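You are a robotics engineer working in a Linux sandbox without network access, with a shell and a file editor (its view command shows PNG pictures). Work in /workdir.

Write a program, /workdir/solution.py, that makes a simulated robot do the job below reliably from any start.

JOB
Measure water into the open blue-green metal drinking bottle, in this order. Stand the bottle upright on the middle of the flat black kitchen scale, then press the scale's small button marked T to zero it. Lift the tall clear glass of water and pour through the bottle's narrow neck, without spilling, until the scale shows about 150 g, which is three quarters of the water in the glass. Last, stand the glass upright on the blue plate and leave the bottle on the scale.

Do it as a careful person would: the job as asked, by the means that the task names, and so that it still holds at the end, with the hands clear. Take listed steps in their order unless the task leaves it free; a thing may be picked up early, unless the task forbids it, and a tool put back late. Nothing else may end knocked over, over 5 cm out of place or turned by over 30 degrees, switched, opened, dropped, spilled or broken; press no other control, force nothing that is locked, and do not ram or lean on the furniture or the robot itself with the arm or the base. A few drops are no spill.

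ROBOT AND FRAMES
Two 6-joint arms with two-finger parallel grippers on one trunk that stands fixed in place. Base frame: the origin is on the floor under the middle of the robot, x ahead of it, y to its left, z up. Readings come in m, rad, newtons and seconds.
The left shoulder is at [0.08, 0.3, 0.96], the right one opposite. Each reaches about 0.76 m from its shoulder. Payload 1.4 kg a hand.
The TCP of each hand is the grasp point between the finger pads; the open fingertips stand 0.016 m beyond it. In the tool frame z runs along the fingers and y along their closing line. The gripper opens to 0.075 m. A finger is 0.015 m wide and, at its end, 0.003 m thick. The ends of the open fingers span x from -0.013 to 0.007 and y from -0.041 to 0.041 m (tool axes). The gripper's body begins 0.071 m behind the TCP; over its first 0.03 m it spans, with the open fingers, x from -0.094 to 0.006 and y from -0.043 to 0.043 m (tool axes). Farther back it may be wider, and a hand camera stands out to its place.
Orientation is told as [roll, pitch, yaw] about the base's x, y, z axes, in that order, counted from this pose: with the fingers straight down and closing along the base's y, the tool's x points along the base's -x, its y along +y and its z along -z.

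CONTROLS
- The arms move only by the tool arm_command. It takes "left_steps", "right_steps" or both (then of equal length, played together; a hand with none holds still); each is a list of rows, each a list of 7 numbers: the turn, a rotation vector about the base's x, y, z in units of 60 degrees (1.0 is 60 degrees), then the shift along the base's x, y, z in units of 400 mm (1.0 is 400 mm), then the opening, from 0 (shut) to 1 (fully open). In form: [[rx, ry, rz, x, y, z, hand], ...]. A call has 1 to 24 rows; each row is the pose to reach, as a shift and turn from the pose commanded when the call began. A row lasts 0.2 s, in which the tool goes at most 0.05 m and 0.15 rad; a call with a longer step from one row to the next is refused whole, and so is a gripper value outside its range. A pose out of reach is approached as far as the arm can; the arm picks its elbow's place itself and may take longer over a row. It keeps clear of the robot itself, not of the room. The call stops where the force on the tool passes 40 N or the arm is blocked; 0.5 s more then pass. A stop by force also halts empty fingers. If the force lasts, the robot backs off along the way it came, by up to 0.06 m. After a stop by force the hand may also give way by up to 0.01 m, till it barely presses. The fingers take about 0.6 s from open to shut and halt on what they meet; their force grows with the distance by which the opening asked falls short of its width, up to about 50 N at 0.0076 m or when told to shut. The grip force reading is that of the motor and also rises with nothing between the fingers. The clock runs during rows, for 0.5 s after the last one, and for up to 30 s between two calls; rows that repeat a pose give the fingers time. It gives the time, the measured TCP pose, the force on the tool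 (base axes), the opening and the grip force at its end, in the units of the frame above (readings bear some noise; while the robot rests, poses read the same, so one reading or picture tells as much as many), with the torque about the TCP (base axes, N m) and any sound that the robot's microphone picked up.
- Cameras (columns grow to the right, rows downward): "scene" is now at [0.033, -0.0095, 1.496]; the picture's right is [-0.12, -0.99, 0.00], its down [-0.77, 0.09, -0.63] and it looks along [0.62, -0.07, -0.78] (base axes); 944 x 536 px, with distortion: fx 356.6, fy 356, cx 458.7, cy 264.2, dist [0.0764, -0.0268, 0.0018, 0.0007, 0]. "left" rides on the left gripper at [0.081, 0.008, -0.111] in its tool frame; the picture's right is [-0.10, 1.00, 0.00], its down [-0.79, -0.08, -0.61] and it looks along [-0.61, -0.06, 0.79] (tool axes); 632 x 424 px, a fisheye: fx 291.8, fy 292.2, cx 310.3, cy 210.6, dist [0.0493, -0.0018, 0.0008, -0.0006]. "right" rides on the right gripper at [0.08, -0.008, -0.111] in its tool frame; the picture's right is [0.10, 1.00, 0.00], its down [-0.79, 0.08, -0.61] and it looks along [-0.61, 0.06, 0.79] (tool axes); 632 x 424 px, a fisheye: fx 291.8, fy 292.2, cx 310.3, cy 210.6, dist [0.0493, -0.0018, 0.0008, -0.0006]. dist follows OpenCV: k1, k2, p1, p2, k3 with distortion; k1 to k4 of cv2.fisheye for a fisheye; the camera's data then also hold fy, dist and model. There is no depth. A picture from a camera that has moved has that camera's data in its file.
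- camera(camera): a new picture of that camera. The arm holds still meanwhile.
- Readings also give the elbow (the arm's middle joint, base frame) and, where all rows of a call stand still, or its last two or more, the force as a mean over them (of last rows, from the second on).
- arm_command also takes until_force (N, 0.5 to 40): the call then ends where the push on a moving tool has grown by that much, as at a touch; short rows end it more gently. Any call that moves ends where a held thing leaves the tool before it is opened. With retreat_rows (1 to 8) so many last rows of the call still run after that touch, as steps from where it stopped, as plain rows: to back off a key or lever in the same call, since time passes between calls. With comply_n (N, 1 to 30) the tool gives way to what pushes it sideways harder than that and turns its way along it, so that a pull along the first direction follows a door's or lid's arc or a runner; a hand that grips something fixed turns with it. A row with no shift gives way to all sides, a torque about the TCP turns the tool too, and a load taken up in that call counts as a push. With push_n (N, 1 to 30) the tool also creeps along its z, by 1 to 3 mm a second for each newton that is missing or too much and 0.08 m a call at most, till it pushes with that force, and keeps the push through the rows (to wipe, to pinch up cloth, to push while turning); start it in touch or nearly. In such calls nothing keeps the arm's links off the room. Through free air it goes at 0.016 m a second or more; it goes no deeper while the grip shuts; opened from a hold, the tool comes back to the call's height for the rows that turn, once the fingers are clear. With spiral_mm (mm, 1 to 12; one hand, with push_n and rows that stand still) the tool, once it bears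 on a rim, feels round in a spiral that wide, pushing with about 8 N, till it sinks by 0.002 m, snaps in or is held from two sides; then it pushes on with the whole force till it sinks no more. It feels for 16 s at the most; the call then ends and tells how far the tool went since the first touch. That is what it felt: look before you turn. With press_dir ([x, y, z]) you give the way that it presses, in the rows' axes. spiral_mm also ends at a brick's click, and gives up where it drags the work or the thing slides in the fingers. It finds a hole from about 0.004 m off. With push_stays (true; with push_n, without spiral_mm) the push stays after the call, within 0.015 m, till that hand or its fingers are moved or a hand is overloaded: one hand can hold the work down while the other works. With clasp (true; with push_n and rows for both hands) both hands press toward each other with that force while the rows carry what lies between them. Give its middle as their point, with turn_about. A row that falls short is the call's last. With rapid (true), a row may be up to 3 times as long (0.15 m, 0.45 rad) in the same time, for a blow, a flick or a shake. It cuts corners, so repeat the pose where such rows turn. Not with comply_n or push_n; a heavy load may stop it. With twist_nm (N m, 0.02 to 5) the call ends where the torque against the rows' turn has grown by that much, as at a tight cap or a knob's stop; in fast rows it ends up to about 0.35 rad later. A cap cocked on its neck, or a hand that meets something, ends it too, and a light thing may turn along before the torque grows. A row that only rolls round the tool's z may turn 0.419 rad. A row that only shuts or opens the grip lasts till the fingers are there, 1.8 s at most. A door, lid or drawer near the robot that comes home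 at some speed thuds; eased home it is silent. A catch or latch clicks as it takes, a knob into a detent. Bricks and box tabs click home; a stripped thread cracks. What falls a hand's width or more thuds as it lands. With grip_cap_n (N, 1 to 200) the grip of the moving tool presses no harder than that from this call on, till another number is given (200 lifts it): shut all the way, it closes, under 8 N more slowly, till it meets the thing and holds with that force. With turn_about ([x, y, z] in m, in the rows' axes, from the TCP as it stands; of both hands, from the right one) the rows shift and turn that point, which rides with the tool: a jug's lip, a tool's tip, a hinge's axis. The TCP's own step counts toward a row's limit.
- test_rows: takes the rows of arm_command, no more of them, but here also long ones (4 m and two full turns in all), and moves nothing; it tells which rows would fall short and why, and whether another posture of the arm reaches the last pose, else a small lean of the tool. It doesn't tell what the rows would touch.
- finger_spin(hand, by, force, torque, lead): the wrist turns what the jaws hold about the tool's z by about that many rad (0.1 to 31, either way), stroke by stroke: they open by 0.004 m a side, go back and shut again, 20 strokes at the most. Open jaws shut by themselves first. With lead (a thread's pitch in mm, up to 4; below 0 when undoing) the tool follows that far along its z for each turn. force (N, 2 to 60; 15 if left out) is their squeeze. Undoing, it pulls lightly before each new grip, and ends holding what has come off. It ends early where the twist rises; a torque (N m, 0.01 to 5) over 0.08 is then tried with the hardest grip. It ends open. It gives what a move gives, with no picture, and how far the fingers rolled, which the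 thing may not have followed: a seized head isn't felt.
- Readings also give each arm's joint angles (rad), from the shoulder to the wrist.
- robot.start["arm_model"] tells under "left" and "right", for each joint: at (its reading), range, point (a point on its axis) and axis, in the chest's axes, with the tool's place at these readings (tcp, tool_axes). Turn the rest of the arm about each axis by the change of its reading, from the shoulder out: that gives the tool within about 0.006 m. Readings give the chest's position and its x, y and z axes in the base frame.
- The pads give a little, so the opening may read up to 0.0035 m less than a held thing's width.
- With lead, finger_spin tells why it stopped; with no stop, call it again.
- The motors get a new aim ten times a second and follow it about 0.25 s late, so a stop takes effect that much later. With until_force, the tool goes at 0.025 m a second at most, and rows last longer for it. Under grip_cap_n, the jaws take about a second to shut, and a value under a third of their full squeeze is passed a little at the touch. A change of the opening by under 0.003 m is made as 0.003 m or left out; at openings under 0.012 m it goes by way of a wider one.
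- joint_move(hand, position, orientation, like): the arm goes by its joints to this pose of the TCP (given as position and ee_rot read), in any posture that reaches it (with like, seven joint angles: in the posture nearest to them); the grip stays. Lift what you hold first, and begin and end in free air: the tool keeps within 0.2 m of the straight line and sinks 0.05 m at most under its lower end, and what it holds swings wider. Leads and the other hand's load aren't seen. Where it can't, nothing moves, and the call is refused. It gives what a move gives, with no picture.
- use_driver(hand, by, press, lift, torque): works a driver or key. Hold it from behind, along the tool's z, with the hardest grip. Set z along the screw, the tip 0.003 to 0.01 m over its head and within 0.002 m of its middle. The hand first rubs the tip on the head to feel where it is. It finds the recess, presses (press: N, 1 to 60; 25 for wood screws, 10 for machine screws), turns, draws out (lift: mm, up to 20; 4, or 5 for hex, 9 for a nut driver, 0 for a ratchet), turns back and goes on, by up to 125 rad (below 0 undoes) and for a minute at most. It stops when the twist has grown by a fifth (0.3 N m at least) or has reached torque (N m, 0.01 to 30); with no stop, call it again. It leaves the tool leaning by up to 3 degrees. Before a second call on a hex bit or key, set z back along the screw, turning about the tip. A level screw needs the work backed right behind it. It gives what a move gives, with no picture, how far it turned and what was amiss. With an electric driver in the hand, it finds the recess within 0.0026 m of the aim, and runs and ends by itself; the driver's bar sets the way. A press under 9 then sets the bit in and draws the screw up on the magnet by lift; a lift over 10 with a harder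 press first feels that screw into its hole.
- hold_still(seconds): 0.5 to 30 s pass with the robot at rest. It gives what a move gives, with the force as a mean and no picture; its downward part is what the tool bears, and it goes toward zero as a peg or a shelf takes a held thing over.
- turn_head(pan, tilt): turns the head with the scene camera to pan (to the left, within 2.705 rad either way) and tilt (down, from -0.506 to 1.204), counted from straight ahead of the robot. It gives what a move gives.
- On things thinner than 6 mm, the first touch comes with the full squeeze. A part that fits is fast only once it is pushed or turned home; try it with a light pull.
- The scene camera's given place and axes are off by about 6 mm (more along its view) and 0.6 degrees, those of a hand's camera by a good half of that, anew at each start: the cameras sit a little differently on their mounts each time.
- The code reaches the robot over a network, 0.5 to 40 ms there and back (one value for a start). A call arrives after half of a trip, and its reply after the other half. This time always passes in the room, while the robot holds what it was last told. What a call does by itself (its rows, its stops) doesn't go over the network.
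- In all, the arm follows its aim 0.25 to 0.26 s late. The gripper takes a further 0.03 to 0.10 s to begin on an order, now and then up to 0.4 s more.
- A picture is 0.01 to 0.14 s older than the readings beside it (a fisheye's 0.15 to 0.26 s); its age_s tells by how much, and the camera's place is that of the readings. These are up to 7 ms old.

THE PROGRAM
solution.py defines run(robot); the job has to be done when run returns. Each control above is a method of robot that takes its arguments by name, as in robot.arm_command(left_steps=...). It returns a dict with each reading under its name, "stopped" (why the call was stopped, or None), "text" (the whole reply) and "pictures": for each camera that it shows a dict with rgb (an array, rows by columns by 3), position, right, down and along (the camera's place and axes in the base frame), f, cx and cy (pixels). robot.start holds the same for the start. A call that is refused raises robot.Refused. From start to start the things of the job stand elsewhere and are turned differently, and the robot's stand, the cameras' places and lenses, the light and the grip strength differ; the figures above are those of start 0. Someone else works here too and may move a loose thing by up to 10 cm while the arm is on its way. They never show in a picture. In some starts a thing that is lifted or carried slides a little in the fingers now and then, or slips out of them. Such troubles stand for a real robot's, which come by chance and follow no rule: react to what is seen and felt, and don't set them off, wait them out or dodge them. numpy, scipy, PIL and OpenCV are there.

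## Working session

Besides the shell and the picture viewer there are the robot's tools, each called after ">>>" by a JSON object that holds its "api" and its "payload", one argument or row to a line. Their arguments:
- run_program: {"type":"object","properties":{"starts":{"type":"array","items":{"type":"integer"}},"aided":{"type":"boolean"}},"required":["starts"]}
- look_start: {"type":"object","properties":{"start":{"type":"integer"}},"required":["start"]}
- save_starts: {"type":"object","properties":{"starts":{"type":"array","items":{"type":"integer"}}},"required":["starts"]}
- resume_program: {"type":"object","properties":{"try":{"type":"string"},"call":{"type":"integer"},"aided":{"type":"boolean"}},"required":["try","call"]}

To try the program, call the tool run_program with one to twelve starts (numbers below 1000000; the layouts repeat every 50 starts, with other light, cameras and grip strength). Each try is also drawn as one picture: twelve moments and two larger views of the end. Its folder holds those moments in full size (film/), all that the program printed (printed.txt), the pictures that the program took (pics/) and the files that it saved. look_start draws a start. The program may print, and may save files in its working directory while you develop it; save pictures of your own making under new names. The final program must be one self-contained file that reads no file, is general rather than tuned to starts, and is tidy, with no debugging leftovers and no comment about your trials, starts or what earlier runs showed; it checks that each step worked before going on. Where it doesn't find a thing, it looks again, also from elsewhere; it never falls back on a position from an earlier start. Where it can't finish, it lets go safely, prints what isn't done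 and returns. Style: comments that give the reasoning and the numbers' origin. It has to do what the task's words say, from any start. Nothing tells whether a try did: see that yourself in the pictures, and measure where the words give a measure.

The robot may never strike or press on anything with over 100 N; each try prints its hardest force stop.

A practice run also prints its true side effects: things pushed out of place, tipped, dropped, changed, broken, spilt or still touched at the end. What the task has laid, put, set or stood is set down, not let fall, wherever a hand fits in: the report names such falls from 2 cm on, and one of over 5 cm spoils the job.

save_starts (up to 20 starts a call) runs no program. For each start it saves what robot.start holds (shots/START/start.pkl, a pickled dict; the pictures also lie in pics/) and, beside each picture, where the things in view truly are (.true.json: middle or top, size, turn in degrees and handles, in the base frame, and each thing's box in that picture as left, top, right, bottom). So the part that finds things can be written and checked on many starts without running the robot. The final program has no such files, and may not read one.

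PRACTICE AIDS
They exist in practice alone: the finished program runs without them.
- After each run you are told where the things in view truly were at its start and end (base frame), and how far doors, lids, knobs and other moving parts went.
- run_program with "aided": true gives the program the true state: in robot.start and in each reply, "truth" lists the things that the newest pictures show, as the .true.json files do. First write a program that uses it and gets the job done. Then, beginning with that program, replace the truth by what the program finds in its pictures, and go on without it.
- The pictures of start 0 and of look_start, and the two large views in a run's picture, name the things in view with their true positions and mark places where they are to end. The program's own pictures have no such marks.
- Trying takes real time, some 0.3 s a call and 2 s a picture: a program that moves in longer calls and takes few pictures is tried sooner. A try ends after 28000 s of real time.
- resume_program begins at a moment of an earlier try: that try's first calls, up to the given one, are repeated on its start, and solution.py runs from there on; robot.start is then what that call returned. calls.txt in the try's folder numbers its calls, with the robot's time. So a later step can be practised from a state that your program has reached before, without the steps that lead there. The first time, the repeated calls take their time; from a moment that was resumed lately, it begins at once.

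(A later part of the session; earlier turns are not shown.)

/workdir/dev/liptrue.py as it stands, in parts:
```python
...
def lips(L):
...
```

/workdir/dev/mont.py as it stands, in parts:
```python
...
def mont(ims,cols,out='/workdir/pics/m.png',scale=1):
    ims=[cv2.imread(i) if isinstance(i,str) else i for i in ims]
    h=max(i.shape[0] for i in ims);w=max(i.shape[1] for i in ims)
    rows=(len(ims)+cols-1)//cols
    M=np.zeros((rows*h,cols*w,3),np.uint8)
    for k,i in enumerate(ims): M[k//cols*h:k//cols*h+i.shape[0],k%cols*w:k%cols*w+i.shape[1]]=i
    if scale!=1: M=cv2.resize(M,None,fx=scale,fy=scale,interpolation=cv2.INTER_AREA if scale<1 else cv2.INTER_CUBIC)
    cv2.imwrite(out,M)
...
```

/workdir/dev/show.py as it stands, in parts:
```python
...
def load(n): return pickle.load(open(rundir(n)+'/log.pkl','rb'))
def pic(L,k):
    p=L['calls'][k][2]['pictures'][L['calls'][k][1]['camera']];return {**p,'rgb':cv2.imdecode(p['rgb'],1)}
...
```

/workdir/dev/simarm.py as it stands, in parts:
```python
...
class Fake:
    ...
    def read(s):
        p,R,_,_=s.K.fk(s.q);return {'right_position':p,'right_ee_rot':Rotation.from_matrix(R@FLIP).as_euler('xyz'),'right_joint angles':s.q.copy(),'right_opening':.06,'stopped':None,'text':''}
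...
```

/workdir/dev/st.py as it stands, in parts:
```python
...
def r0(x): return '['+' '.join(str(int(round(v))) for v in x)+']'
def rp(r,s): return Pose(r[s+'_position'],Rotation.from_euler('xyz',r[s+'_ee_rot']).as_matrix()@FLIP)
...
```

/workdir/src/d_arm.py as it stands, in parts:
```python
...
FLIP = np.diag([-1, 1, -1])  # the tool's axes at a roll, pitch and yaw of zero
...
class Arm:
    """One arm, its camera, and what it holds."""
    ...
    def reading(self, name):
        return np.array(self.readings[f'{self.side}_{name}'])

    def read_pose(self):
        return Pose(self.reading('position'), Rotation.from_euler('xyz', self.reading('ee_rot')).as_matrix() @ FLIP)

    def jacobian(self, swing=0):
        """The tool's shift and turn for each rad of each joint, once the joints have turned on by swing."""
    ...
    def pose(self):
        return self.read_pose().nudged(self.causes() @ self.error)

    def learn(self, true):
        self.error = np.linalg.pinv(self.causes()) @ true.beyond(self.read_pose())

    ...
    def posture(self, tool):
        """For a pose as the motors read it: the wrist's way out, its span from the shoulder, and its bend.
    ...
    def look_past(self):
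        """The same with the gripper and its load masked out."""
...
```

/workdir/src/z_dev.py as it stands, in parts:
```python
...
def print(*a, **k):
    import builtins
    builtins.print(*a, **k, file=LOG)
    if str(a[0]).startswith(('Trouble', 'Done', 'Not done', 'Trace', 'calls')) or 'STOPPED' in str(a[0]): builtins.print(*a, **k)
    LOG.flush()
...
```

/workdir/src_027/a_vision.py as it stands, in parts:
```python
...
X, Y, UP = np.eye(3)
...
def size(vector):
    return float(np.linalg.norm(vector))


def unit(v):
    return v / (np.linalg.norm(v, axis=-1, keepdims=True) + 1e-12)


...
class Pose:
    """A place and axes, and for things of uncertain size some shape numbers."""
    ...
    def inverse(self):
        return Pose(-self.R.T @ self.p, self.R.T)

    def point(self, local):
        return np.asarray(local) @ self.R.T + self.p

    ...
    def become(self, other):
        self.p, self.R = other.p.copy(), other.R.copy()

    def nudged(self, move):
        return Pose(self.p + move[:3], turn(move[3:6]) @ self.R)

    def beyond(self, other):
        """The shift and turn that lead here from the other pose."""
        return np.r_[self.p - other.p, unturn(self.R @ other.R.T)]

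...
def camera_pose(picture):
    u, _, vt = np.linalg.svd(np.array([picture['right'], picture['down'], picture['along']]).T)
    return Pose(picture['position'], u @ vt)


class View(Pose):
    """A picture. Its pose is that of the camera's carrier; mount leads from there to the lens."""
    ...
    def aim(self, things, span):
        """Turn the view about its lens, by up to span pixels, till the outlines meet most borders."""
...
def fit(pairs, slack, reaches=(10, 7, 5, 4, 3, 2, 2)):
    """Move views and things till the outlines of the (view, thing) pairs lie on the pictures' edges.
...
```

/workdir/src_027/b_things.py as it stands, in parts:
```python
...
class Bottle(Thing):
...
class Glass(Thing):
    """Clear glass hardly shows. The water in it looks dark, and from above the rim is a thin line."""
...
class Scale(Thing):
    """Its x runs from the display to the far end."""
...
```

View /workdir/pics/m.png

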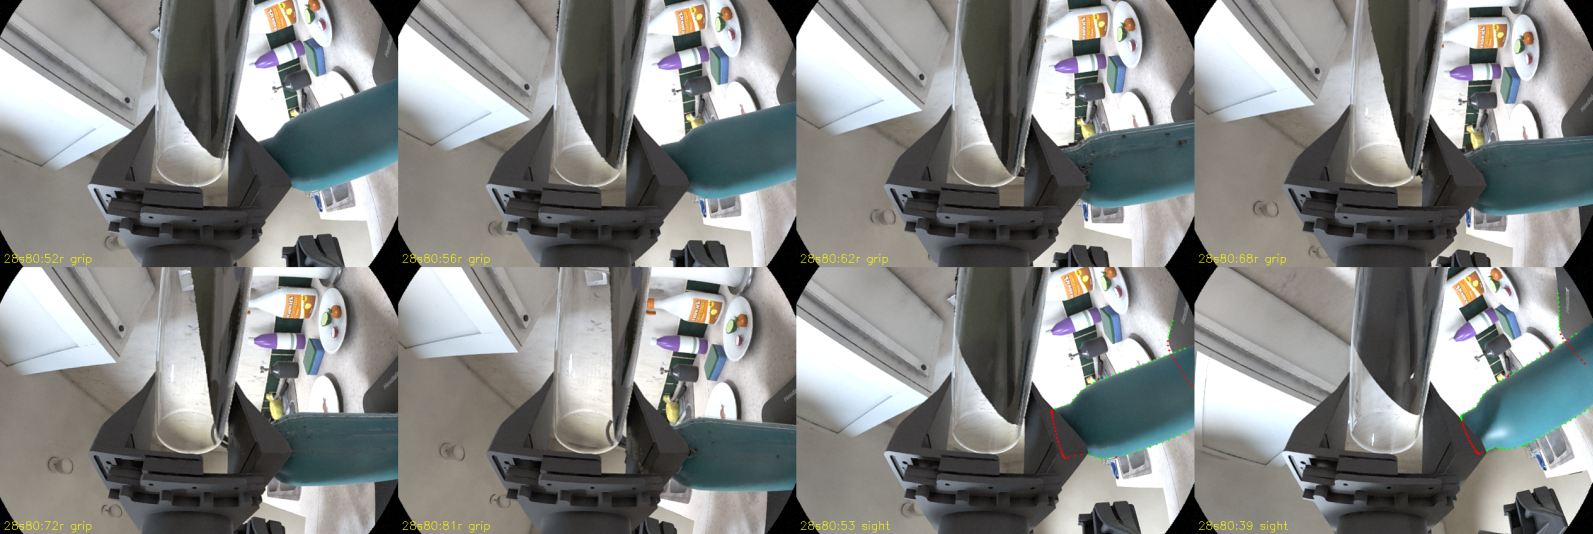

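```bash
cd /workdir && cat dev/lib.py | head -40; sed -n 1,79p src/z_dev.py; sed -n 95,262p src/a_vision.py
```

```text
import glob,pickle,json,sys,time
for f in sorted(glob.glob('/workdir/src/[a-y]_*.py')): exec(compile(open(f).read(),f,'exec'))
sys.path.insert(0,'/workdir/dev')
from mont import mont
np.set_printoptions(precision=3,suppress=True,linewidth=200)
def draw(view,things,scale=2,crop=None,text=''):
    im=cv2.resize((np.clip(view.rgb/255,0,1)**.8*255).astype(np.uint8)[...,::-1],None,fx=scale,fy=scale,interpolation=cv2.INTER_CUBIC);A=[]
    for th in things:
        for _,kind,_,_,uv,m in view.trace(th):
            off,w=view.edges(kind,uv,m,2);A.append(uv)
            for p,o,x in zip(uv,off,w):
                cv2.circle(im,tuple((((p+.5)*scale-.5)*4).round().astype(int)),4,(0,255,0) if x>0 and abs(o)<1.2 else(0,0,255),-1,cv2.LINE_AA,2)
    if crop:
        A=np.concatenate(A) if A else np.zeros((1,2));c=((A.min(0)+A.max(0))/2*scale).astype(int);w,h=crop
        x=int(np.clip(c[0]-w//2,0,im.shape[1]-w));y=int(np.clip(c[1]-h//2,0,im.shape[0]-h));im=im[y:y+h,x:x+w].copy()
    cv2.putText(im,text,(5,im.shape[0]-8),0,.6,(0,255,255),1)
    return im


# ================================================================ development only
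import pickle, traceback, os, time
np.set_printoptions(precision=1, suppress=True, linewidth=200)
NOTES, CALLS, STEPS, TROUBLES, MAX_TROUBLES, T0 = [], [], [], [], 3, time.time()
LOG = open('notes.txt', 'w')
def print(*a, **k):
    import builtins
    builtins.print(*a, **k, file=LOG)
    if str(a[0]).startswith(('Trouble', 'Done', 'Not done', 'Trace', 'calls')) or 'STOPPED' in str(a[0]): builtins.print(*a, **k)
    LOG.flush()
NAMES = {'bottle': 'drinking bottle', 'glass': 'tall glass', 'scale': 'kitchen scale', 'blue plate': 'side plate'}
def _pack(r):
    r = dict(r)
    if r.get('pictures'):
        r['pictures'] = {k: {**p, 'rgb': cv2.imencode('.png', p['rgb'], [cv2.IMWRITE_PNG_COMPRESSION, 1])[1]} for k, p in r['pictures'].items()}
    return r
def _unpack(r):
    r = dict(r)
    if r.get('pictures'):
        r['pictures'] = {k: {**p, 'rgb': cv2.imdecode(p['rgb'], 1)} for k, p in r['pictures'].items()}
    return r
def true_foot(thing, call=-1):
    c = [t for t in (CALLS[call][2].get('truth') or []) if t['name'] == NAMES.get(getattr(thing, 'name', ''))]
    if not c: return None
    t = min(c, key=lambda t: size(np.array(t['centre']) - thing.p))
    return np.array(t['centre']), t.get('tilt')
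def note(tag, view, things, shares, arm=None, brief=False):
    k = max(i for i, c in enumerate(CALLS) if c[0] == 'camera')
    NOTES.append(dict(tag=tag, call=k, cam=CALLS[k][1]['camera'], carrier=(view.p.copy(), view.R.copy()), mount=(view.mount.p, view.mount.R),
                      things=[(type(t).__name__, t.p.copy(), t.R.copy(), t.shape.copy()) for t in things],
                      hold=(arm.hold.p, arm.hold.R) if arm is not None and arm.hold is not None else None))
    o = f'{len(NOTES) - 1} c{k} {tag} ' + str([s if isinstance(s, list) else round(float(s), 2) for s in shares]).replace(' ', '')
    if arm is not None and not brief: e = arm.causes() @ arm.error; o += f' err{e[:3] * 1000}{e[3:] / DEG}'
    if arm is not None and arm.load:
        arm.load.become(arm.pose() * arm.hold)
        things = [t for t in things if t is not arm.load][:0 if brief else 1] + [arm.load]
    for t in things:
        tr = true_foot(t, k)
        if tr: o += f' {t.name[:2]}{(t.point(t.height / 2 * UP) - tr[0]) * 1000}' + (f't{t.tilt / DEG:.1f}/{tr[1]}' if tr[1] or t.tilt > .005 else '')
    if tag == 'grip': o += f' {getattr(type(things[-1]), "dbg", "") or getattr(things[-1], "dbg", "")} h{arm.hold.point(arm.load.grip_height * UP)[::2] * 1000}p{np.arctan2(arm.hold.R[2, 2], -arm.hold.R[0, 2]) / DEG:.0f}'
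    LOG.write(o.replace('[ ', '[').replace('  ', ' ').replace('  ', ' ') + '\n')
class Recorder:
    def __init__(self, robot, old=None, upto=0):
        self.robot, self.old, self.upto = robot, old, upto
        self.Refused = robot.Refused if robot else KeyError
        self.start = _unpack(old[0][2]) if old else robot.start
        CALLS.append(('start', {}, _pack(self.start)))
    def __getattr__(self, name):
        def call(**kw):
            k = len(CALLS)
            if k <= self.upto:
                assert self.old[k][0] == name, (k, self.old[k][0], name)
                CALLS.append(self.old[k]); return _unpack(self.old[k][2])
            t0 = time.time(); r = getattr(self.robot, name)(**kw); r['wall'] = time.time() - t0
            CALLS.append((name, kw, _pack(r)))
            if r.get('stopped'): print(f'c{k} STOPPED', r['stopped'])
            return r
        return call
_run = run
def run(robot):
    old, upto = None, 0
    if REPLAY: old, upto = pickle.load(open(f'/workdir/runs/{REPLAY[0]}/log.pkl', 'rb'))['calls'], REPLAY[1]
    try: _run(Recorder(robot, old, upto))
    except SystemExit: pass
    except Exception: print(traceback.format_exc()[-700:])
    finally:
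        pickle.dump(dict(calls=CALLS, notes=NOTES, steps=STEPS), open('log.pkl', 'wb')); print('calls', len(CALLS), 'wall', round(sum(c[2].get('wall', 0) for c in CALLS)), 'began', time.strftime('%H:%M:%S', time.gmtime(T0)), 'ended', time.strftime('%H:%M:%S', time.gmtime()))

# pretend that things were moved: the belief is shifted instead
FAKE = {'start52': [dict(bottle=(0.05, -0.06), scale=(0.03, 0.05)), dict(), dict(glass=(-0.04, -0.07), plate=(0.03, 0.08))],
        'start58': [dict(scale=(-0.04, -0.06)), dict(plate=(-0.06, -0.05))]}.get(os.getcwd().split('_')[-1], [])
_survey = Job.survey
def survey(self):
    _survey(self)
    for name, by in (FAKE.pop(0) if FAKE else {}).items():
        getattr(self, name).p[:2] += by; print('Trouble faked', name)
Job.survey = survey
# ---------------------------------------------------------------- pictures

def sample(image, uv):
    """The image's values at the pixels uv, which may have any shape."""
    flat = uv.astype(np.float32).reshape(-1, 2)
    grid = np.pad(flat, ((0, -len(flat) % 512), (0, 0))).reshape(-1, 512, 2)
    out = cv2.remap(image, grid, None, cv2.INTER_LINEAR, borderMode=cv2.BORDER_REPLICATE)
    return out.reshape((-1,) + image.shape[2:])[:len(flat)].reshape(uv.shape[:-1] + image.shape[2:])


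def camera_pose(picture):
    u, _, vt = np.linalg.svd(np.array([picture['right'], picture['down'], picture['along']]).T)
    return Pose(picture['position'], u @ vt)


class View(Pose):
    """A picture. Its pose is that of the camera's carrier; mount leads from there to the lens."""

    def __init__(self, picture, carrier=None, mount=Pose()):
        carrier = carrier or camera_pose(picture)
        super().__init__(carrier.p, carrier.R)
        self.mount = mount
        self.focal = np.array([picture['f'], picture.get('fy', picture['f'])])
        self.centre = np.array([picture['cx'], picture['cy']])
        self.dist, self.fisheye = picture['dist'], picture['model'] == 'fisheye'
        # Worktop and walls fill the brighter part of every picture: scaling them to one grey
        # takes out the light's strength and the camera's colour cast.
        rgb = picture['rgb'].astype(np.float32)
        grey = rgb.mean(2)
        low, high = np.percentile(grey, [65, 92])
        self.rgb = (rgb * 180 / np.median(rgb[(grey >= low) & (grey <= high)], 0)).astype(np.float32)
        r, g, b = np.moveaxis(cv2.GaussianBlur(self.rgb, (0, 0), 0.8), 2, 0)
        grey, total = (r + g + b) / 3, r + g + b + 40  # the 40 keeps dark grain from passing as colour
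        light = 1.5 * ramp(np.log(grey + 8), np.log(20), np.log(130))  # steps in this stay the same in a shadow
        self.maps = {'teal': ramp((np.minimum(g, b) - r) / total, 0.02, 0.07) * ramp(g / (b + 1), 0.66, 0.74),
                     'blue': ramp((b - g) / total, 0.06, 0.12) * ramp(b, 50, 80),
                     'dark': ramp(grey, 135, 55), 'light': light, 'black': -light}
        self.usable = np.ones(grey.shape, np.float32)
        cv2.rectangle(self.usable, (0, 0), grey.shape[::-1], 0, 8)
        if self.fisheye:  # its corners are black
            v, u = np.indices(grey.shape)
            self.usable[np.hypot(u - self.centre[0], v - self.centre[1]) > 318] = 0

    @property
    def lens(self):
        return self * self.mount

    def project(self, points):
        """Pixels of points, by OpenCV's two lens models."""
        x, y, z = np.moveaxis(self.lens.inverse().point(points), -1, 0)
        k = self.dist
        if self.fisheye:
            r = np.hypot(x, y) + 1e-12
            t = np.minimum(np.arctan2(r, z), 1.5)
            gain = t * np.polyval([k[3], k[2], k[1], k[0], 1], t * t) / r
            return np.stack([x * gain, y * gain], -1) * self.focal + self.centre
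        x, y = x / np.maximum(z, 1e-3), y / np.maximum(z, 1e-3)
        r2 = np.minimum(x * x + y * y, 3)
        gain = np.polyval([k[4], k[1], k[0], 1], r2)
        return np.stack([x * gain + 2 * k[2] * x * y + k[3] * (r2 + 2 * x * x),
                         y * gain + 2 * k[3] * x * y + k[2] * (r2 + 2 * y * y)], -1) * self.focal + self.centre

    def trace(self, thing):
        """Each visible part of a thing's outline: number, colour, point numbers, points, pixels, normals."""
        eye = thing.inverse().point(self.lens.p)
        for part, (colour, (points, tangents, outward, shown)) in enumerate(thing.outline(eye)):
            points = thing.point(points)
            uv = self.project(points)
            along, out = (self.project(points + 1e-4 * d @ thing.R.T) - uv for d in (tangents, outward))
            normals = unit(along[:, ::-1] * [1, -1])
            normals *= np.where((out * normals).sum(1) < 0, -1, 1)[:, None]
            keep = np.flatnonzero(shown & (sample(self.usable, uv) > 0.9))
            if len(keep):
                yield part, colour, keep, points[keep], uv[keep], normals[keep]

    def edges(self, colour, uv, normals, reach):
        """Offset and weight of the best edge within reach pixels along each normal."""
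        line = uv[:, None] + normals[:, None] * np.arange(-reach - 3, reach + 4)[:, None]
        across = normals[:, None, ::-1] * [-1, 1]
        rgb = sum(sample(self.rgb, line + k * across) for k in (-1, 0, 1)) / 3
        if colour == 'line':  # a thin line that is darker than both its sides
            g = np.log(rgb.mean(-1) + 20)
            sharp = np.maximum(0, (g[:, :-4] + g[:, 4:]) / 2 - g[:, 2:-2])
            score = ramp(np.minimum(g[:, :-4], g[:, 4:]) - g[:, 2:-2], 0.02, 0.25)[:, 1:-1] + 0.1 * sharp[:, 1:-1]
        else:  # a sharp step with the colour inside and not outside
            sharp = np.linalg.norm(rgb[:, 3:-1] - rgb[:, 1:-3], axis=-1)
            m = sample(self.maps[colour], line)
            step = 0.75 * (m[:, :-6] + m[:, 1:-5] - m[:, 5:-1] - m[:, 6:])
            score = np.clip(step, 0, 1) * 1.3 * sharp[:, 1:-1] / (sharp[:, 1:-1] + 25)
        score = score * ((sharp[:, 1:-1] >= sharp[:, :-2]) & (sharp[:, 1:-1] >= sharp[:, 2:]))
        steps = np.arange(-reach, reach + 1)
        row, best = np.arange(len(uv)), np.argmax(score * (1 - 0.4 * (steps / reach) ** 2), 1)
        a, b, c = (sharp[row, best + k] for k in range(3))
        offset = steps[best] + np.clip(0.5 * (c - a) / np.maximum(2 * b - a - c, 1e-6), -0.5, 0.5)
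        weight = np.minimum(score[row, best], 1) * (sample(self.usable, uv + normals * offset[:, None]) > 0.9)
        return offset, np.where(weight > 0.15, weight, 0)

    def contrast(self, colour, inside, outside):
        """How well pairs of pixels straddle a border of this colour, from 0 to 1."""
        step = sample(self.maps[colour], inside) - sample(self.maps[colour], outside)
        return np.clip(step, 0, 1) * sample(self.usable, inside) * sample(self.usable, outside)

    def aim(self, things, span):
        """Turn the view about its lens, by up to span pixels, till the outlines meet most borders."""
        shifts = grid(span, span, 2)[:, :2]
        score = np.zeros(len(shifts))
        for thing in things:
            for _, colour, _, _, uv, normals in self.trace(thing):
                if colour in self.maps:
                    at = uv + shifts[:, None]
                    score += self.contrast(colour, at - 4 * normals, at + 4 * normals).sum(1)
        du, dv = shifts[np.argmax(score * (1 - 0.15 * (shifts ** 2).sum(1) / span ** 2))] / self.focal
        self.become(self.lens * Pose(R=turn([dv, -du, 0])) * self.mount.inverse())

    def hide(self, points):
        """Leave out what lies behind the convex body with these corners."""
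        hull = cv2.convexHull(np.round(self.project(points)).astype(np.int32))
        cv2.fillConvexPoly(self.usable, hull, 0)


def grid(half_x, half_y, step):
    x, y = np.meshgrid(*(np.arange(-half, half + step / 2, step) for half in (half_x, half_y)))
    return np.stack([x.ravel(), y.ravel(), np.zeros(x.size)], -1)


def fit(pairs, slack, reaches=(10, 7, 5, 4, 3, 2, 2)):
    """Move views and things till the outlines of the (view, thing) pairs lie on the pictures' edges.

    slack gives, for each that may move, how unsure its place, turn and shape are. This is a robust
    Gauss-Newton fit that looks for edges within fewer and fewer pixels. It returns for each pair the
    share of the outline that was found.
    """
    sigma = np.concatenate(list(slack.values()))
    first = dict(zip(slack, np.cumsum([0] + [len(s) for s in slack.values()])))
    moved = np.zeros(len(sigma))
    for reach in reaches:
        rows = []
        for number, (view, thing) in enumerate(pairs):
            for part, colour, keep, points, uv, normals in view.trace(thing):
                slope = np.stack([((view.project(points + 1e-5 * e) - uv) * normals).sum(1) / 1e-5
                                  for e in (X, Y, UP)], 1)
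                jacobian = np.zeros((len(points), len(sigma)))
                for body, sign in ((view, -1), (thing, 1)):
                    if body in slack:
                        jacobian[:, first[body]:first[body] + 6] = sign * np.c_[slope, np.cross(points - body.p, slope)]
                for k in range(len(slack.get(thing, ())) - 6):
                    thing.shape[k] += 1e-6
                    changed = thing.outline(thing.inverse().point(view.lens.p))[part][1][0][keep]
                    thing.shape[k] -= 1e-6
                    jacobian[:, first[thing] + 6 + k] = ((thing.point(changed) - points) * slope).sum(1) / 1e-6
                rows.append((jacobian * sigma, *view.edges(colour, uv, normals, reach), np.full(len(uv), number)))
        if not rows:
            return [0.0] * len(pairs)
        jacobian, offset, weight, owner = map(np.concatenate, zip(*rows))
        step = np.zeros(len(sigma))
        for width in (1, 0.5, 0.3, 0.2):  # edges that the rest disagrees with count less and less
            w = weight / (1 + ((offset - jacobian @ step) / max(0.6, width * reach)) ** 2) ** 2
            step = np.linalg.solve(jacobian.T @ (jacobian * w[:, None]) + np.eye(len(sigma)),
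                                   jacobian.T @ (w * offset) - moved)
        moved += step
        for body, s in slack.items():
            change = np.pad((step * sigma)[first[body]:first[body] + len(s)], (0, 6 + len(body.shape) - len(s)))
            body.become(body.nudged(change))
            body.shape = body.shape + change[6:]
    found = (weight > 0) & (np.abs(offset - jacobian @ step) < 1.2)
    return [found[owner == number].sum() / max(20, (owner == number).sum()) for number in range(len(pairs))]
```

```bash
cd /workdir && cat > dev/late.py <<'E'
import sys;sys.path.insert(0,'/workdir/dev')
from liptrue import *
class R: pass
def late(run,span=12,use_scale=True):
    L=load(run);O={o[0]:o for o in lips(L)};N=L['notes'];out=[]
    rob=R();rob.start=L['calls'][0][2];arm=Arm(rob,'right')
    last=max(i for i,n in enumerate(N) if n['tag']=='sight' and n['cam']=='right' and n['things'][0][0]=='Bottle')
    n=N[last];arm.readings=L['calls'][n['call']-1][2];arm.mount=Pose(*n['mount']);arm.learn(Pose(*n['carrier']))
    B=Bottle(*n['things'][0][1:3]);S=Scale(*[m for m in N[:last] if m['tag']=='weigh'][-1]['things'][0][1:3]);prev=0
    for n in N[last:]:
        if n['tag']!='grip' or n['call'] not in O: continue
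        o=O[n['call']]
        if o[1]<prev-3: break
        prev=o[1]
        arm.readings=L['calls'][n['call']-1][2];arm.hold=Pose(*n['hold']);arm.load=Glass();arm.load.become(arm.pose()*arm.hold)
        arm.look=lambda: View(pic(L,n['call']),arm.pose(),arm.mount)
        view=arm.look_past();view.aim([B],span) if span>12 else None
        others=[copy.deepcopy(S)] if use_scale else []
        slack={view:[.0004*span]*3+[.001*span]*3,**{x:.3*np.array(x.slack) for x in others}}
        sh=fit([(view,x) for x in [B]+others],slack,(7,5,3,2,2))
        if sh[0]>.45: arm.learn(view)
        g=arm.pose()*arm.hold;ax=g.R[:,2];left=unit(ax*[1,1,0]);ahead=np.cross(left,UP);down=unit(-UP+ax*ax[2]);F=np.array([ahead,left,UP])
        est=F@(g.point(.15*UP)+.031*down-(B.p+.195*UP))*1000
        out.append((o[1],o[4]-o[3],o[4]-est,sh[0]))
    return out
if __name__=='__main__':
  A=[]
  for run in sys.argv[1:]:
    o=late(run);k=[x for x in o if x[0]>62];a=np.array([x[1] for x in k]);b=np.array([x[2] for x in k]);A.append(np.c_[a,b])
    print(run.ljust(6),'old',a.mean(0),a.std(0),'new',b.mean(0),b.std(0),'share',round(min(x[3] for x in o),2),'left',b[:,1].round().astype(int))
  A=np.concatenate(A);print(A.mean(0),A.std(0))
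E
python3 dev/late.py 25s7 25s20 25s21 25s25 26s26 27s30 27s37 27s7 28s70 28s76 28s80 28s82 & python3 dev/late.py 28s52 28s54 28s56 28s58 28s61 28s83 28s85 28s89 27s24 27s27 27s29 27s31 27s34 27s35 27s36 27s38 27s39 > /tmp/near.txt; wait; cat /tmp/near.txt
```

```text
Traceback (most recent call last):
  File "/workdir/dev/late.py", line 29, in <module>
    o=late(run);k=[x for x in o if x[0]>62];a=np.array([x[1] for x in k]);b=np.array([x[2] for x in k]);A.append(np.c_[a,b])
  File "/workdir/dev/late.py", line 8, in late
    n=N[last];arm.readings=L['calls'][n['call']-1][2];arm.mount=Pose(*n['mount']);arm.learn(Pose(*n['carrier']))
                                                                                  ~~~~~~~~~^^^^^^^^^^^^^^^^^^^^^
  File "/workdir/src/d_arm.py", line 67, in learn
    self.error = np.linalg.pinv(self.causes()) @ true.beyond(self.read_pose())
                                ~~~~~~~~~~~^^
  File "/workdir/src/d_arm.py", line 61, in causes
    return np.c_[self.jacobian() * MISREADING, np.eye(6, 3) * 0.006]
                 ~~~~~~~~~~~~~^^
  File "/workdir/src/d_arm.py", line 53, in jacobian
    link, joints, angles = Pose(), [], self.reading('joint angles') + swing - model['at']
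                                       ~~~~~~~~~~~~^^^^^^^^^^^^^^^^
  File "/workdir/src/d_arm.py", line 45, in reading
    return np.array(self.readings[f'{self.side}_{name}'])
                    ~~~~~~~~~~~~~^^^^^^^^^^^^^^^^^^^^^^^
KeyError: 'right_joint angles'
Traceback (most recent call last):
  File "/workdir/dev/late.py", line 29, in <module>
    o=late(run);k=[x for x in o if x[0]>62];a=np.array([x[1] for x in k]);b=np.array([x[2] for x in k]);A.append(np.c_[a,b])
  File "/workdir/dev/late.py", line 8, in late
    n=N[last];arm.readings=L['calls'][n['call']-1][2];arm.mount=Pose(*n['mount']);arm.learn(Pose(*n['carrier']))
                                                                                  ~~~~~~~~~^^^^^^^^^^^^^^^^^^^^^
  File "/workdir/src/d_arm.py", line 67, in learn
    self.error = np.linalg.pinv(self.causes()) @ true.beyond(self.read_pose())
                                ~~~~~~~~~~~^^
  File "/workdir/src/d_arm.py", line 61, in causes
    return np.c_[self.jacobian() * MISREADING, np.eye(6, 3) * 0.006]
                 ~~~~~~~~~~~~~^^
  File "/workdir/src/d_arm.py", line 53, in jacobian
    link, joints, angles = Pose(), [], self.reading('joint angles') + swing - model['at']
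                                       ~~~~~~~~~~~~^^^^^^^^^^^^^^^^
  File "/workdir/src/d_arm.py", line 45, in reading
    return np.array(self.readings[f'{self.side}_{name}'])
                    ~~~~~~~~~~~~~^^^^^^^^^^^^^^^^^^^^^^^
KeyError: 'right_joint angles'
```

```bash
cd /workdir && cat > /tmp/t.py <<'E'
import sys;sys.path.insert(0,'/workdir/dev')
from st import *
L=load(sys.argv[1]);C=L['calls'];print(C[141][2].keys(),C[141][2]['pictures'][C[141][1]['camera']].keys()) if sys.argv[2:] else 0
st=rp(C[0][2],'right').inverse()*camera_pose(C[0][2]['pictures']['right']);last=None;o=[]
for k,(n,kw,r) in enumerate(C):
    if n in('joint_move','arm_command'): last=(n,r)
    if n=='camera' and kw['camera']=='right' and last:
        d=(camera_pose(r['pictures']['right'])*st.inverse()).beyond(rp(last[1],'right'))
        if size(d[:3])>.001: o.append(f"{k}{last[0][0]}{r0(d[:3]*1000)}")
print(sys.argv[1],' '.join(o))
E
python3 /tmp/t.py 28s80 1; for r in 28s70 28s76 28s52 28s58 27s30 27s37; do python3 /tmp/t.py $r; done
```

```text
dict_keys(['stopped', 'text', 'taken', 'truth', 'pictures', 'wall']) dict_keys(['position', 'right', 'down', 'along', 'f', 'cx', 'cy', 'fy', 'dist', 'model', 'age_s', 'rgb'])
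28s80 10a[0 -1 1] 81a[-1 0 1] 85a[-1 0 1] 87a[-1 0 1] 89a[-1 0 1] 101j[-1 0 1] 108j[-1 0 1] 111j[-1 0 1] 117j[-1 -1 1] 118j[-1 -1 1] 123j[-1 0 1] 127j[-1 0 1] 128j[-1 0 1] 133j[-1 1 0] 136j[-1 1 0] 137j[-2 1 1] 141j[-2 1 6] 144j[-1 1 0] 146j[-4 -1 7] 148j[-1 1 -6] 150j[-1 1 0] 153j[-1 1 0] 154j[-1 1 0] 156j[-2 0 8] 159j[-2 1 1] 162j[-4 -1 13] 164j[-6 -3 15] 167j[-1 1 -1] 169j[-1 1 0] 170j[-1 1 0] 172j[-2 1 -3] 175j[-2 1 -2] 178j[-2 2 0] 182j[-2 1 1] 185j[-2 2 0] 189j[-2 1 0] 192j[-2 1 0] 195j[-1 1 0] 198j[-1 1 -1] 202j[-1 1 0] 208j[-2 1 0] 213j[-2 1 0] 222j[-1 1 0] 230j[-1 1 -1] 235j[-1 0 0] 243j[-1 0 0] 245j[-1 0 1] 253j[-1 0 4] 256j[0 1 5] 260j[-1 0 1] 262j[-1 0 10] 264j[-1 0 -1] 266j[0 0 10] 268j[-1 0 1] 270j[-1 0 2]
28s70 10a[-1 0 1] 83a[-1 0 1] 86a[-1 0 1] 88a[-1 0 1] 90a[-1 0 1] 99j[-1 0 1] 106j[-1 0 1] 111j[-1 0 1] 117j[-1 -1 1] 120j[-1 0 1] 122j[-1 0 1] 123j[-1 0 1] 128j[-1 1 2] 132j[-1 0 1] 133j[-1 0 1] 138j[-1 0 1] 141j[-2 1 2] 142j[-2 1 2] 146j[-1 1 2] 148j[-1 1 1] 153j[-2 1 2] 157j[-1 1 2] 160j[-2 2 1] 163j[-2 1 1] 166j[-1 1 1] 169j[-2 1 1] 172j[-1 1 1] 175j[-1 1 1] 178j[-2 1 1] 184j[-1 2 0] 190j[-1 0 1] 195j[-1 1 0] 203j[-1 1 2] 211j[-1 0 2] 216j[-1 0 1] 224j[-1 0 1] 232j[-1 0 1] 235j[-1 0 1] 239j[-1 0 1]
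28s76 94a[1 0 -1] 106j[1 0 -1] 113j[1 0 0] 115j[1 0 0] 127j[1 0 0] 131j[1 0 0] 132j[1 0 0] 137j[1 -1 1] 140j[1 0 1] 141j[1 0 1] 145j[1 0 1] 147j[1 0 1] 148j[1 0 1] 150j[0 1 1] 153j[1 0 1] 156j[1 0 1] 159j[1 0 1] 162j[0 0 1] 165j[1 1 1] 168j[0 2 0] 171j[0 0 1] 174j[1 1 1] 182j[1 0 1] 188j[1 0 2] 195j[1 0 2] 202j[1 0 1] 225j[1 0 -1] 236j[1 -1 0]
28s52 9a[1 0 -1] 117a[1 0 -1] 123a[1 0 -1] 126a[0 0 -1] 136j[0 0 -1] 155j[0 0 -1] 166j[0 -1 -1] 170j[0 -1 -1] 171j[0 -1 -1] 176j[0 -1 -2] 180j[0 -1 -1] 181j[0 -1 -1] 185j[0 -2 -1] 186j[0 -2 -1] 188j[0 -1 -1] 191j[0 -2 -1] 194j[0 -2 -1] 197j[0 -2 -1] 200j[0 -2 -1] 203j[0 -2 -2] 206j[0 -2 0] 209j[0 -2 -2] 212j[0 -2 -1] 219j[0 -2 -1] 225j[0 -1 -1] 229j[0 -2 -1] 236j[0 -2 -1] 244j[-1 -1 -2] 248j[0 -1 -1] 256j[0 -1 -1] 266j[0 0 -1] 281j[0 0 -1]
28s58 9a[-1 0 1] 82a[0 0 2] 87a[-1 0 1] 93a[-1 1 1] 102j[0 1 1] 108j[-1 1 1] 113j[0 1 1] 118j[0 1 1] 122j[0 1 1] 127j[0 1 1] 128j[0 1 1] 133j[-1 1 1] 138j[-1 2 1] 139j[-1 2 1] 144j[-1 2 2] 147j[0 1 1] 148j[0 1 1] 152j[-1 2 1] 153j[-1 2 1] 155j[-1 1 1] 158j[-1 2 1] 161j[-1 2 1] 164j[-1 2 0] 167j[-1 2 1] 170j[-1 2 1] 173j[-1 2 0] 176j[-1 2 0] 179j[-1 2 1] 186j[-1 2 0] 191j[-1 2 0] 199j[-1 2 1] 207j[0 1 0] 211j[-1 1 1] 219j[0 1 1] 222j[0 1 1] 229j[0 1 1] 234j[0 0 1] 239j[-1 0 1] 242j[-1 1 1] 245j[0 0 1]
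27s30 8a[-1 0 2] 87a[-1 0 1] 91a[-1 0 2] 93a[-1 0 1] 95a[-1 0 2] 106j[-1 0 1] 113j[-1 0 2] 116j[-1 0 2] 122j[-2 0 2] 123j[-2 0 2] 128j[-1 1 1] 132j[-1 1 1] 133j[-1 1 1] 138j[-2 1 2] 141j[-2 1 1] 142j[-2 1 1] 146j[-2 2 3] 149j[-1 0 0] 150j[-1 0 0] 152j[-2 1 1] 154j[-2 0 2] 156j[-2 0 1] 159j[-2 1 1] 160j[-2 1 1] 163j[-2 1 0] 166j[-2 2 0] 169j[-2 1 1] 172j[-2 1 0] 175j[-2 1 0] 179j[-1 1 0] 182j[-2 1 1] 185j[-2 1 0] 189j[-2 1 -1] 196j[-2 1 0] 202j[-2 1 0] 208j[-2 1 0] 219j[-3 0 7] 221j[-1 2 -10] 224j[-2 1 1] 232j[-1 0 1] 234j[-1 0 1] 242j[-1 0 2] 244j[-1 0 2] 252j[-1 0 2] 255j[-1 0 2] 258j[-1 1 6]
27s37 8a[0 0 -1] 95a[1 0 -1] 100a[1 0 -1] 103a[1 0 -1] 105a[1 0 -1] 114j[1 0 -1] 121j[1 0 -1] 126j[1 0 0] 138j[1 0 -1] 142j[1 0 -2] 143j[1 0 -2] 148j[1 1 0] 151j[1 0 0] 152j[1 0 0] 156j[1 0 5] 159j[1 -1 0] 161j[1 0 0] 163j[2 0 -1] 165j[1 0 -1] 167j[1 -1 0] 168j[1 -1 0] 170j[1 0 0] 173j[1 0 0] 176j[1 -1 0] 179j[1 -1 0] 182j[2 -1 -1] 185j[1 -1 0] 188j[1 0 -1] 191j[1 0 0] 195j[1 0 -1] 198j[1 0 0] 204j[1 0 0] 210j[1 -1 2] 221j[1 -1 -1] 229j[1 0 -1] 237j[1 0 -1] 240j[1 0 -1] 251j[1 0 -1] 254j[1 0 -1]
```

```bash
cd /workdir && cat > /tmp/t2.py <<'E'
import sys;sys.path.insert(0,'/workdir/dev')
from st import *
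class R: pass
L=load(sys.argv[1]);C=L['calls'];rob=R();rob.start=C[0][2];arm=Arm(rob,'right');t=0
for k in range(int(sys.argv[2]),int(sys.argv[3])):
    n,kw,r=C[k]
    if n!='joint_move': continue
    arm.readings=r;aim=Pose(kw['position'],Rotation.from_euler('xyz',kw['orientation']).as_matrix()@FLIP)
    now=arm.read_pose();dq=np.zeros(7);p=now
    for it in range(8):
        J=arm.jacobian(dq);J[:,2]=0;d=np.linalg.pinv(J,1e-4)@aim.beyond(p)*.7;p=p.nudged(arm.jacobian(dq+d/2)@d);dq+=d
    q=arm.reading('joint angles');print(k,f"dt{r['clock']-t:.1f}",'q',q[[0,1,3,4,5,6]],'cmd',(q+dq)[[1,3,4]],'span',round(arm.posture(aim)[1],4),round(arm.posture(now)[1],4),'z',r0([aim.p[2]*1000,now.p[2]*1000]),r['text'].split('\n')[0][:60] if not r['text'].startswith('clock') else '');t=r['clock']
E
python3 /tmp/t2.py 28s80 130 190
```

```text
130 dt142.3 q [ 0.37   0.686  1.054 -0.133  1.691 -0.532] cmd [ 0.663  1.009 -0.264] span 0.4779 0.4735 z [1205 1136] 
131 dt0.8 q [ 0.394  0.728  1.002 -0.136  1.714 -0.588] cmd [ 0.703  0.961 -0.275] span 0.4824 0.4786 z [1206 1136] 
132 dt0.7 q [ 0.419  0.77   0.951 -0.152  1.742 -0.649] cmd [ 0.747  0.906 -0.282] span 0.4874 0.4833 z [1208 1138] 
134 dt1.2 q [ 0.436  0.812  0.894 -0.159  1.752 -0.709] cmd [ 0.787  0.85  -0.283] span 0.4917 0.4882 z [1208 1140] 
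135 dt0.7 q [ 0.454  0.857  0.829 -0.154  1.766 -0.77 ] cmd [ 0.83   0.787 -0.278] span 0.4964 0.4934 z [1209 1141] 
138 dt1.5 q [ 0.473  0.908  0.749 -0.134  1.773 -0.827] cmd [ 0.88   0.711 -0.259] span 0.5014 0.499 z [1211 1143] 
139 dt0.8 q [ 0.494  0.963  0.651 -0.113  1.789 -0.901] cmd [ 0.941  0.607 -0.231] span 0.5068 0.5046 z [1213 1148] 
140 dt0.8 q [ 0.515  1.077  0.492 -0.038  1.805 -0.969] cmd [ 1.024  0.464 -0.18 ] span 0.5124 0.5114 z [1214 1130] 
142 dt1.2 q [ 0.518  1.061  0.501 -0.066  1.812 -0.972] cmd [ 1.011  0.458 -0.185] span 0.5123 0.5111 z [1226 1142] 
143 dt0.7 q [ 0.522  1.051  0.504 -0.08   1.812 -0.974] cmd [ 0.998  0.456 -0.192] span 0.5125 0.511 z [1238 1152] 
145 dt1.1 q [ 0.515  1.072  0.452 -0.049  1.794 -0.974] cmd [ 1.001  0.438 -0.167] span 0.5131 0.5127 z [1240 1156] 
147 dt1.2 q [ 0.511  1.021  0.534 -0.096  1.782 -0.974] cmd [ 0.978  0.495 -0.206] span 0.5114 0.51 z [1238 1163] 
149 dt1.1 q [ 0.511  1.033  0.517 -0.077  1.777 -0.979] cmd [ 1.017  0.467 -0.187] span 0.512 0.5104 z [1220 1159] 
151 dt1.1 q [ 0.51   1.019  0.567 -0.115  1.768 -0.979] cmd [ 1.009  0.52  -0.225] span 0.5106 0.5087 z [1210 1153] 
152 dt0.8 q [ 0.506  1.026  0.595 -0.148  1.766 -0.979] cmd [ 1.011  0.549 -0.251] span 0.5094 0.5074 z [1200 1142] 
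155 dt1.5 q [ 0.504  1.096  0.471 -0.058  1.759 -0.977] cmd [ 1.039  0.46  -0.208] span 0.5123 0.5121 z [1212 1130] 
157 dt1.1 q [ 0.503  1.065  0.522 -0.12   1.758 -0.977] cmd [ 1.007  0.504 -0.243] span 0.5113 0.5106 z [1223 1144] 
158 dt0.8 q [ 0.503  1.051  0.55  -0.141  1.758 -0.976] cmd [ 0.985  0.524 -0.269] span 0.5105 0.5096 z [1234 1145] 
160 dt1.1 q [ 0.503  1.045  0.524 -0.113  1.758 -0.976] cmd [ 0.99   0.472 -0.222] span 0.5122 0.5104 z [1244 1155] 
161 dt0.8 q [ 0.504  1.1    0.41  -0.028  1.763 -0.976] cmd [ 1.003  0.408 -0.172] span 0.514 0.5139 z [1254 1151] 
163 dt1.1 q [ 0.506  0.962  0.602 -0.162  1.765 -0.976] cmd [ 0.927  0.564 -0.271] span 0.5091 0.5073 z [1256 1188] 
165 dt1.2 q [ 0.504  1.002  0.576 -0.131  1.766 -0.977] cmd [ 0.969  0.523 -0.241] span 0.5104 0.5083 z [1239 1164] 
166 dt0.7 q [ 0.504  1.056  0.485 -0.082  1.768 -0.979] cmd [ 1.018  0.467 -0.201] span 0.5123 0.5118 z [1222 1158] 
168 dt1.1 q [ 0.504  1.054  0.503 -0.089  1.765 -0.965] cmd [ 1.001  0.467 -0.208] span 0.5122 0.5111 z [1235 1153] 
171 dt1.5 q [ 0.504  1.03   0.552 -0.152  1.751 -1.018] cmd [ 0.997  0.495 -0.264] span 0.5113 0.5093 z [1240 1163] 
174 dt1.5 q [ 0.506  1.025  0.583 -0.19   1.747 -1.075] cmd [ 1.003  0.544 -0.302] span 0.5095 0.5079 z [1223 1162] 
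177 dt1.6 q [ 0.504  1.038  0.585 -0.199  1.74  -1.112] cmd [ 1.013  0.551 -0.325] span 0.5093 0.5079 z [1220 1155] 
180 dt1.5 q [ 0.508  1.033  0.595 -0.208  1.738 -1.127] cmd [ 0.993  0.56  -0.337] span 0.5089 0.5075 z [1233 1157] 
181 dt0.8 q [ 0.508  1.037  0.59  -0.215  1.73  -1.145] cmd [ 0.976  0.562 -0.343] span 0.5088 0.5076 z [1246 1160] 
184 dt1.5 q [ 0.506  1.03   0.606 -0.236  1.73  -1.178] cmd [ 0.971  0.584 -0.369] span 0.5079 0.5069 z [1246 1163] 
187 dt1.6 q [ 0.508  1.019  0.63  -0.271  1.73  -1.201] cmd [ 0.981  0.602 -0.38 ] span 0.5071 0.5058 z [1234 1168] 
188 dt0.7 q [ 0.51   1.021  0.634 -0.274  1.728 -1.218] cmd [ 0.997  0.612 -0.391] span 0.5066 0.5056 z [1221 1166] 
```

```bash
cd /workdir && python3 - <<'E'
s=open('dev/late.py').read()
s=s.replace("L['calls'][n['call']-1][2]","rd(L,n['call'])").replace("class R: pass","class R: pass\ndef rd(L,k): return [c[2] for c in L['calls'][:k] if 'right_joint angles' in c[2]][-1]")
open('dev/late.py','w').write(s)
E
python3 dev/late.py 25s7 25s20 25s21 25s25 26s26 27s30 27s37 27s7 28s70 28s76 28s80 28s82 & python3 dev/late.py 28s52 28s54 28s56 28s58 28s61 28s83 28s85 28s89 27s24 27s27 27s29 27s31 27s34 27s35 27s36 27s38 27s39 > /tmp/near.txt; wait; cat /tmp/near.txt
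```

```text
25s7   old [-1.4 -0.5 -1.6] [0.5 1.1 1. ] new [ 1.7  3.3 -1.5] [2.4 3.8 2.2] share 0.74 left [-1 -1 -1  5  8  8  7  8  1  1  1]
25s20  old [-0.   2.4  2.3] [1.3 1.5 1.1] new [ 1.9  4.9 -1.3] [2.2 3.  1.9] share 0.64 left [ 2  2  2  6  6  7  7 10  3  1  8]
25s21  old [0.8 2.9 1.3] [0.3 1.2 1. ] new [-0.7  4.5  1. ] [0.8 2.  1.5] share 0.61 left [1 2 5 8 7 6 6 4 3 4]
25s25  old [ 0.7 -0.6  2.6] [0.5 0.9 1.2] new [ 0.5  0.1 -1.7] [2.1 1.5 3.5] share 0.81 left [ 0  0 -1  0  0 -1 -1 -1  0  3  3]
26s26  old [-2.8 -0.6  1.2] [0.6 0.8 0.7] new [-2.6 -0.  -0.5] [1.1 0.8 0.6] share 0.74 left [ 1  0  0  1  1  0 -1  0 -1 -1  0]
27s30  old [-3.5 -4.8  0.3] [0.7 1.2 1. ] new [-0.1  3.1 -2.3] [2.4 2.9 1.3] share 0.68 left [-2 -2  3  4  4  5  6  6  0  3  6]
27s37  old [-0.7 -1.3  1.6] [0.6 1.6 1.1] new [ 1.3  2.5 -1.8] [3.2 4.  3.2] share 0.83 left [ 1  1  1  1  1  1  0  0  0 11 11]
27s7   old [-0.5 -1.2  0.6] [0.3 0.4 0.6] new [-0.1  1.  -0.1] [2.  2.5 1.9] share 0.67 left [0 0 0 0 0 0 0 0 0 1 9]
28s70  old [-1.6  2.2  1.6] [0.6 1.4 0.7] new [-1.5  1.9  0.8] [0.6 1.2 0.5] share 0.79 left [1 0 1 1 1 1 3 4 3 3 2]
28s76  old [-3.7 -0.6  0.7] [0.3 1.  0.8] new [-0.3  4.1 -2.6] [2.9 3.5 2.4] share 0.83 left [-1 -1  1  7  7  8  2  1  7  7  8]
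28s80  old [ 0.6 -2.3  1.3] [0.5 1.2 0.9] new [ 2.8  2.5 -2. ] [3.7 4.5 2.3] share 0.85 left [-1  0  0  0  0  0  0  0  9 10 11]
28s82  old [-0.2  0.9  0.9] [0.6 0.7 1.4] new [-0.7  1.7  1.9] [0.4 0.5 0.5] share 0.87 left [1 1 2 1 1 2 2 3 2 2]
[-1.  -0.3  1.1  0.2  2.4 -0.9] [1.6 2.4 1.4 2.7 3.2 2.5]
28s52  old [-0.2 -0.2  1.4] [0.5 0.3 0.4] new [-0.1  0.3  1.5] [0.6 0.6 0.4] share 0.66 left [-1 -1  1  0  1  1  0  0  0  0  1]
28s54  old [0.5 0.7 3.1] [0.3 1.5 0.6] new [0.2 0.9 2. ] [0.4 1.5 0.3] share 0.77 left [-1 -1 -1  0 -1  2  2  3  3  2]
28s56  old [ 1.3 -0.1  2.3] [0.3 0.4 0.5] new [ 0.8 -0.3  1.6] [0.2 0.5 0.3] share 0.87 left [-1 -1 -1 -1  0  0  0  0  0  0 -1]
28s58  old [3.2 1.3 1.7] [0.8 0.4 0.6] new [2.  1.2 2.3] [0.8 0.7 0.4] share 0.68 left [0 0 1 1 1 1 2 1 1 3]
28s61  old [-0.9 -0.2  2.1] [0.3 0.4 1.1] new [-0.8  0.1  1.7] [0.3 0.9 0.8] share 0.93 left [-1  0  0  0 -1  0 -1 -1  0  2  2]
28s83  old [-3.1  2.5  4.1] [0.5 0.8 0.9] new [-2.5  3.3  2.5] [0.6 0.6 0.8] share 0.86 left [3 3 4 4 4 4 2 3 2 3]
28s85  old [-2.   1.3  2. ] [0.4 0.4 0.5] new [-1.2  1.6  2.1] [0.7 0.3 0.5] share 0.94 left [1 1 1 1 2 2 2 2 2 2]
28s89  old [-2.7  1.4  3.9] [0.4 1.3 0.5] new [-1.8  2.1  2.4] [0.6 1.5 0.4] share 0.92 left [1 0 1 1 1 2 4 4 4 4]
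27s24  old [0.5 1.2 3.4] [0.5 1.1 0.8] new [0.7 2.5 2.1] [0.6 1.7 0.7] share 0.62 left [2 2 2 2 3 2 1 0 1 5 6]
27s27  old [1.  0.9 2.5] [1.  0.5 0.8] new [0.5 1.9 2.3] [0.7 0.5 0.7] share 0.89 left [1 2 1 2 2 1 2 2 2 3]
27s29  old [-2.3  0.5  3.2] [0.3 0.3 0.6] new [-1.7  0.5  2.1] [0.5 0.4 0.4] share 0.9 left [0 0 0 1 0 1 1 1 1 0]
27s31  old [1.1 4.1 2.5] [0.3 0.7 0.8] new [0.6 3.  2.6] [0.4 0.8 0.7] share 0.73 left [2 2 3 3 2 3 3 4 5 3 3 3]
27s34  old [-0.6  1.   2.8] [0.2 0.4 0.8] new [-0.8  1.2  2.2] [0.3 0.4 0.3] share 0.93 left [1 1 2 1 1 1 1 2 1 1]
27s35  old [-1.7  0.2  2.1] [0.3 1.  0.5] new [-1.2  0.8  2.2] [0.3 1.  0.4] share 0.67 left [-1 -1  2  2  2  2  0  0  1  2]
27s36  old [-1.6  0.9  2. ] [0.3 0.4 0.5] new [-1.6  0.7  1.8] [0.4 0.5 0.3] share 0.9 left [1 0 0 0 1 1 1 2 1 1]
27s38  old [-0.3  2.7  2.7] [0.5 1.1 0.9] new [-0.3  3.   2.3] [0.3 1.3 0.4] share 0.95 left [1 1 1 3 4 4 4 4 4 4]
27s39  old [-0.9  2.7  3.3] [0.5 0.4 0.4] new [-0.5  3.2  3. ] [0.6 0.4 0.5] share 0.89 left [3 3 3 3 3 3 3 3 4 4]
[-0.5  1.2  2.6 -0.4  1.5  2.2] [1.7 1.4 1.  1.2 1.5 0.6]
```

```bash
cd /workdir && sed -i 's/if sh\[0\]>.45: arm.learn(view)/if sh[0]>.45 and o[1]<64: arm.learn(view)/' dev/late.py
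python3 dev/late.py 25s7 25s20 25s21 25s25 26s26 27s30 27s37 27s7 28s70 28s76 28s80 28s82 & python3 dev/late.py 28s52 28s54 28s56 28s58 28s61 28s83 28s85 28s89 27s24 27s27 27s29 27s31 27s34 27s35 27s36 27s38 27s39 > /tmp/near.txt; wait; tail -1 /tmp/near.txt
```

```text
25s7   old [-1.4 -0.5 -1.6] [0.5 1.1 1. ] new [-1.1  0.2  1. ] [0.5 1.1 1. ] share 0.82 left [-1 -1 -1 -1  1  1  0  2  1  1  1]
25s20  old [-0.   2.4  2.3] [1.3 1.5 1.1] new [0.3 2.2 0.6] [1.3 1.5 1.1] share 0.72 left [2 2 2 1 2 2 2 6 5 1 1]
25s21  old [0.8 2.9 1.3] [0.3 1.2 1. ] new [-0.7  3.1  3.9] [0.3 1.2 1. ] share 0.64 left [1 1 2 3 4 4 5 4 3 3]
25s25  old [ 0.7 -0.6  2.6] [0.5 0.9 1.2] new [-0.8 -0.8  0.6] [0.5 0.9 1.2] share 0.81 left [ 0 -1 -1 -1  2 -2 -1 -1 -1 -2 -1]
26s26  old [-2.8 -0.6  1.2] [0.6 0.8 0.7] new [-2.8 -0.2  1.3] [0.6 0.8 0.7] share 0.71 left [ 1  0  0  0 -1  0  1 -1  0 -2 -1]
27s30  old [-3.5 -4.8  0.3] [0.7 1.2 1. ] new [-4.9 -4.9  0.2] [0.7 1.2 1. ] share 0.76 left [-2 -4 -4 -5 -6 -5 -5 -5 -6 -5 -6]
27s37  old [-0.7 -1.3  1.6] [0.6 1.6 1.1] new [-1.2 -1.5  0.3] [0.6 1.6 1.1] share 0.69 left [ 1  1  0 -1 -2 -2 -3 -3 -3 -2 -3]
27s7   old [-0.5 -1.2  0.6] [0.3 0.4 0.6] new [-1.   0.3  1. ] [0.3 0.4 0.6] share 0.72 left [0 1 1 0 0 0 0 0 0 0 0]
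28s70  old [-1.6  2.2  1.6] [0.6 1.4 0.7] new [-1.5  0.5  0.9] [0.6 1.4 0.7] share 0.81 left [ 1  1  0 -1  1 -2  0  0  1  3  3]
28s76  old [-3.7 -0.6  0.7] [0.3 1.  0.8] new [-3.6  0.6  1.1] [0.3 1.  0.9] share 0.8 left [-1 -1  1  1  1  2  1  1  1  0  1]
28s80  old [ 0.6 -2.3  1.3] [0.5 1.2 0.9] new [-0.5 -1.3  0.7] [0.5 1.1 0.9] share 0.79 left [-1  0 -1  0 -2 -3 -2 -3 -2 -1  1]
28s82  old [-0.2  0.9  0.9] [0.6 0.7 1.4] new [-0.5  1.5  3.7] [0.6 0.7 1.4] share 0.86 left [1 1 3 1 1 1 2 1 1 1]
[-1.  -0.3  1.1 -1.5 -0.   1.2] [1.6 2.4 1.4 1.6 2.2 1.5]
[-0.5  1.2  2.6 -0.6  1.2  2.6] [1.7 1.4 1.  1.4 1.4 0.8]
```

```bash
cd /workdir && cat > dev/rv.py <<'E'
import sys;sys.path.insert(0,'/workdir/dev')
from liptrue import *
# right-camera crops at given tilts
o=[];tilts=[float(x) for x in sys.argv[1].split(',')]
for run in sys.argv[2:]:
    L=load(run);O=lips(L);top=np.argmax([x[1] for x in O])
    for t in tilts:
        c=min(O[:top+1],key=lambda x:abs(x[1]-t));im=pic(L,c[0])['rgb'][20:380,300:632];im=(np.clip(im/np.percentile(im,90),0,1)**.6*255).astype(np.uint8)[...,::-1].copy()
        cv2.putText(im,f"{run} {c[1]:.0f} l{c[4][1]:.0f} h{c[4][2]:.0f}",(3,352),0,.55,(0,0,255),1);o.append(im)
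mont(o,len(tilts))
E
python3 dev/rv.py 65,67,69,73,79 28s80 28s76 28s58
```

```text
(no output)
```

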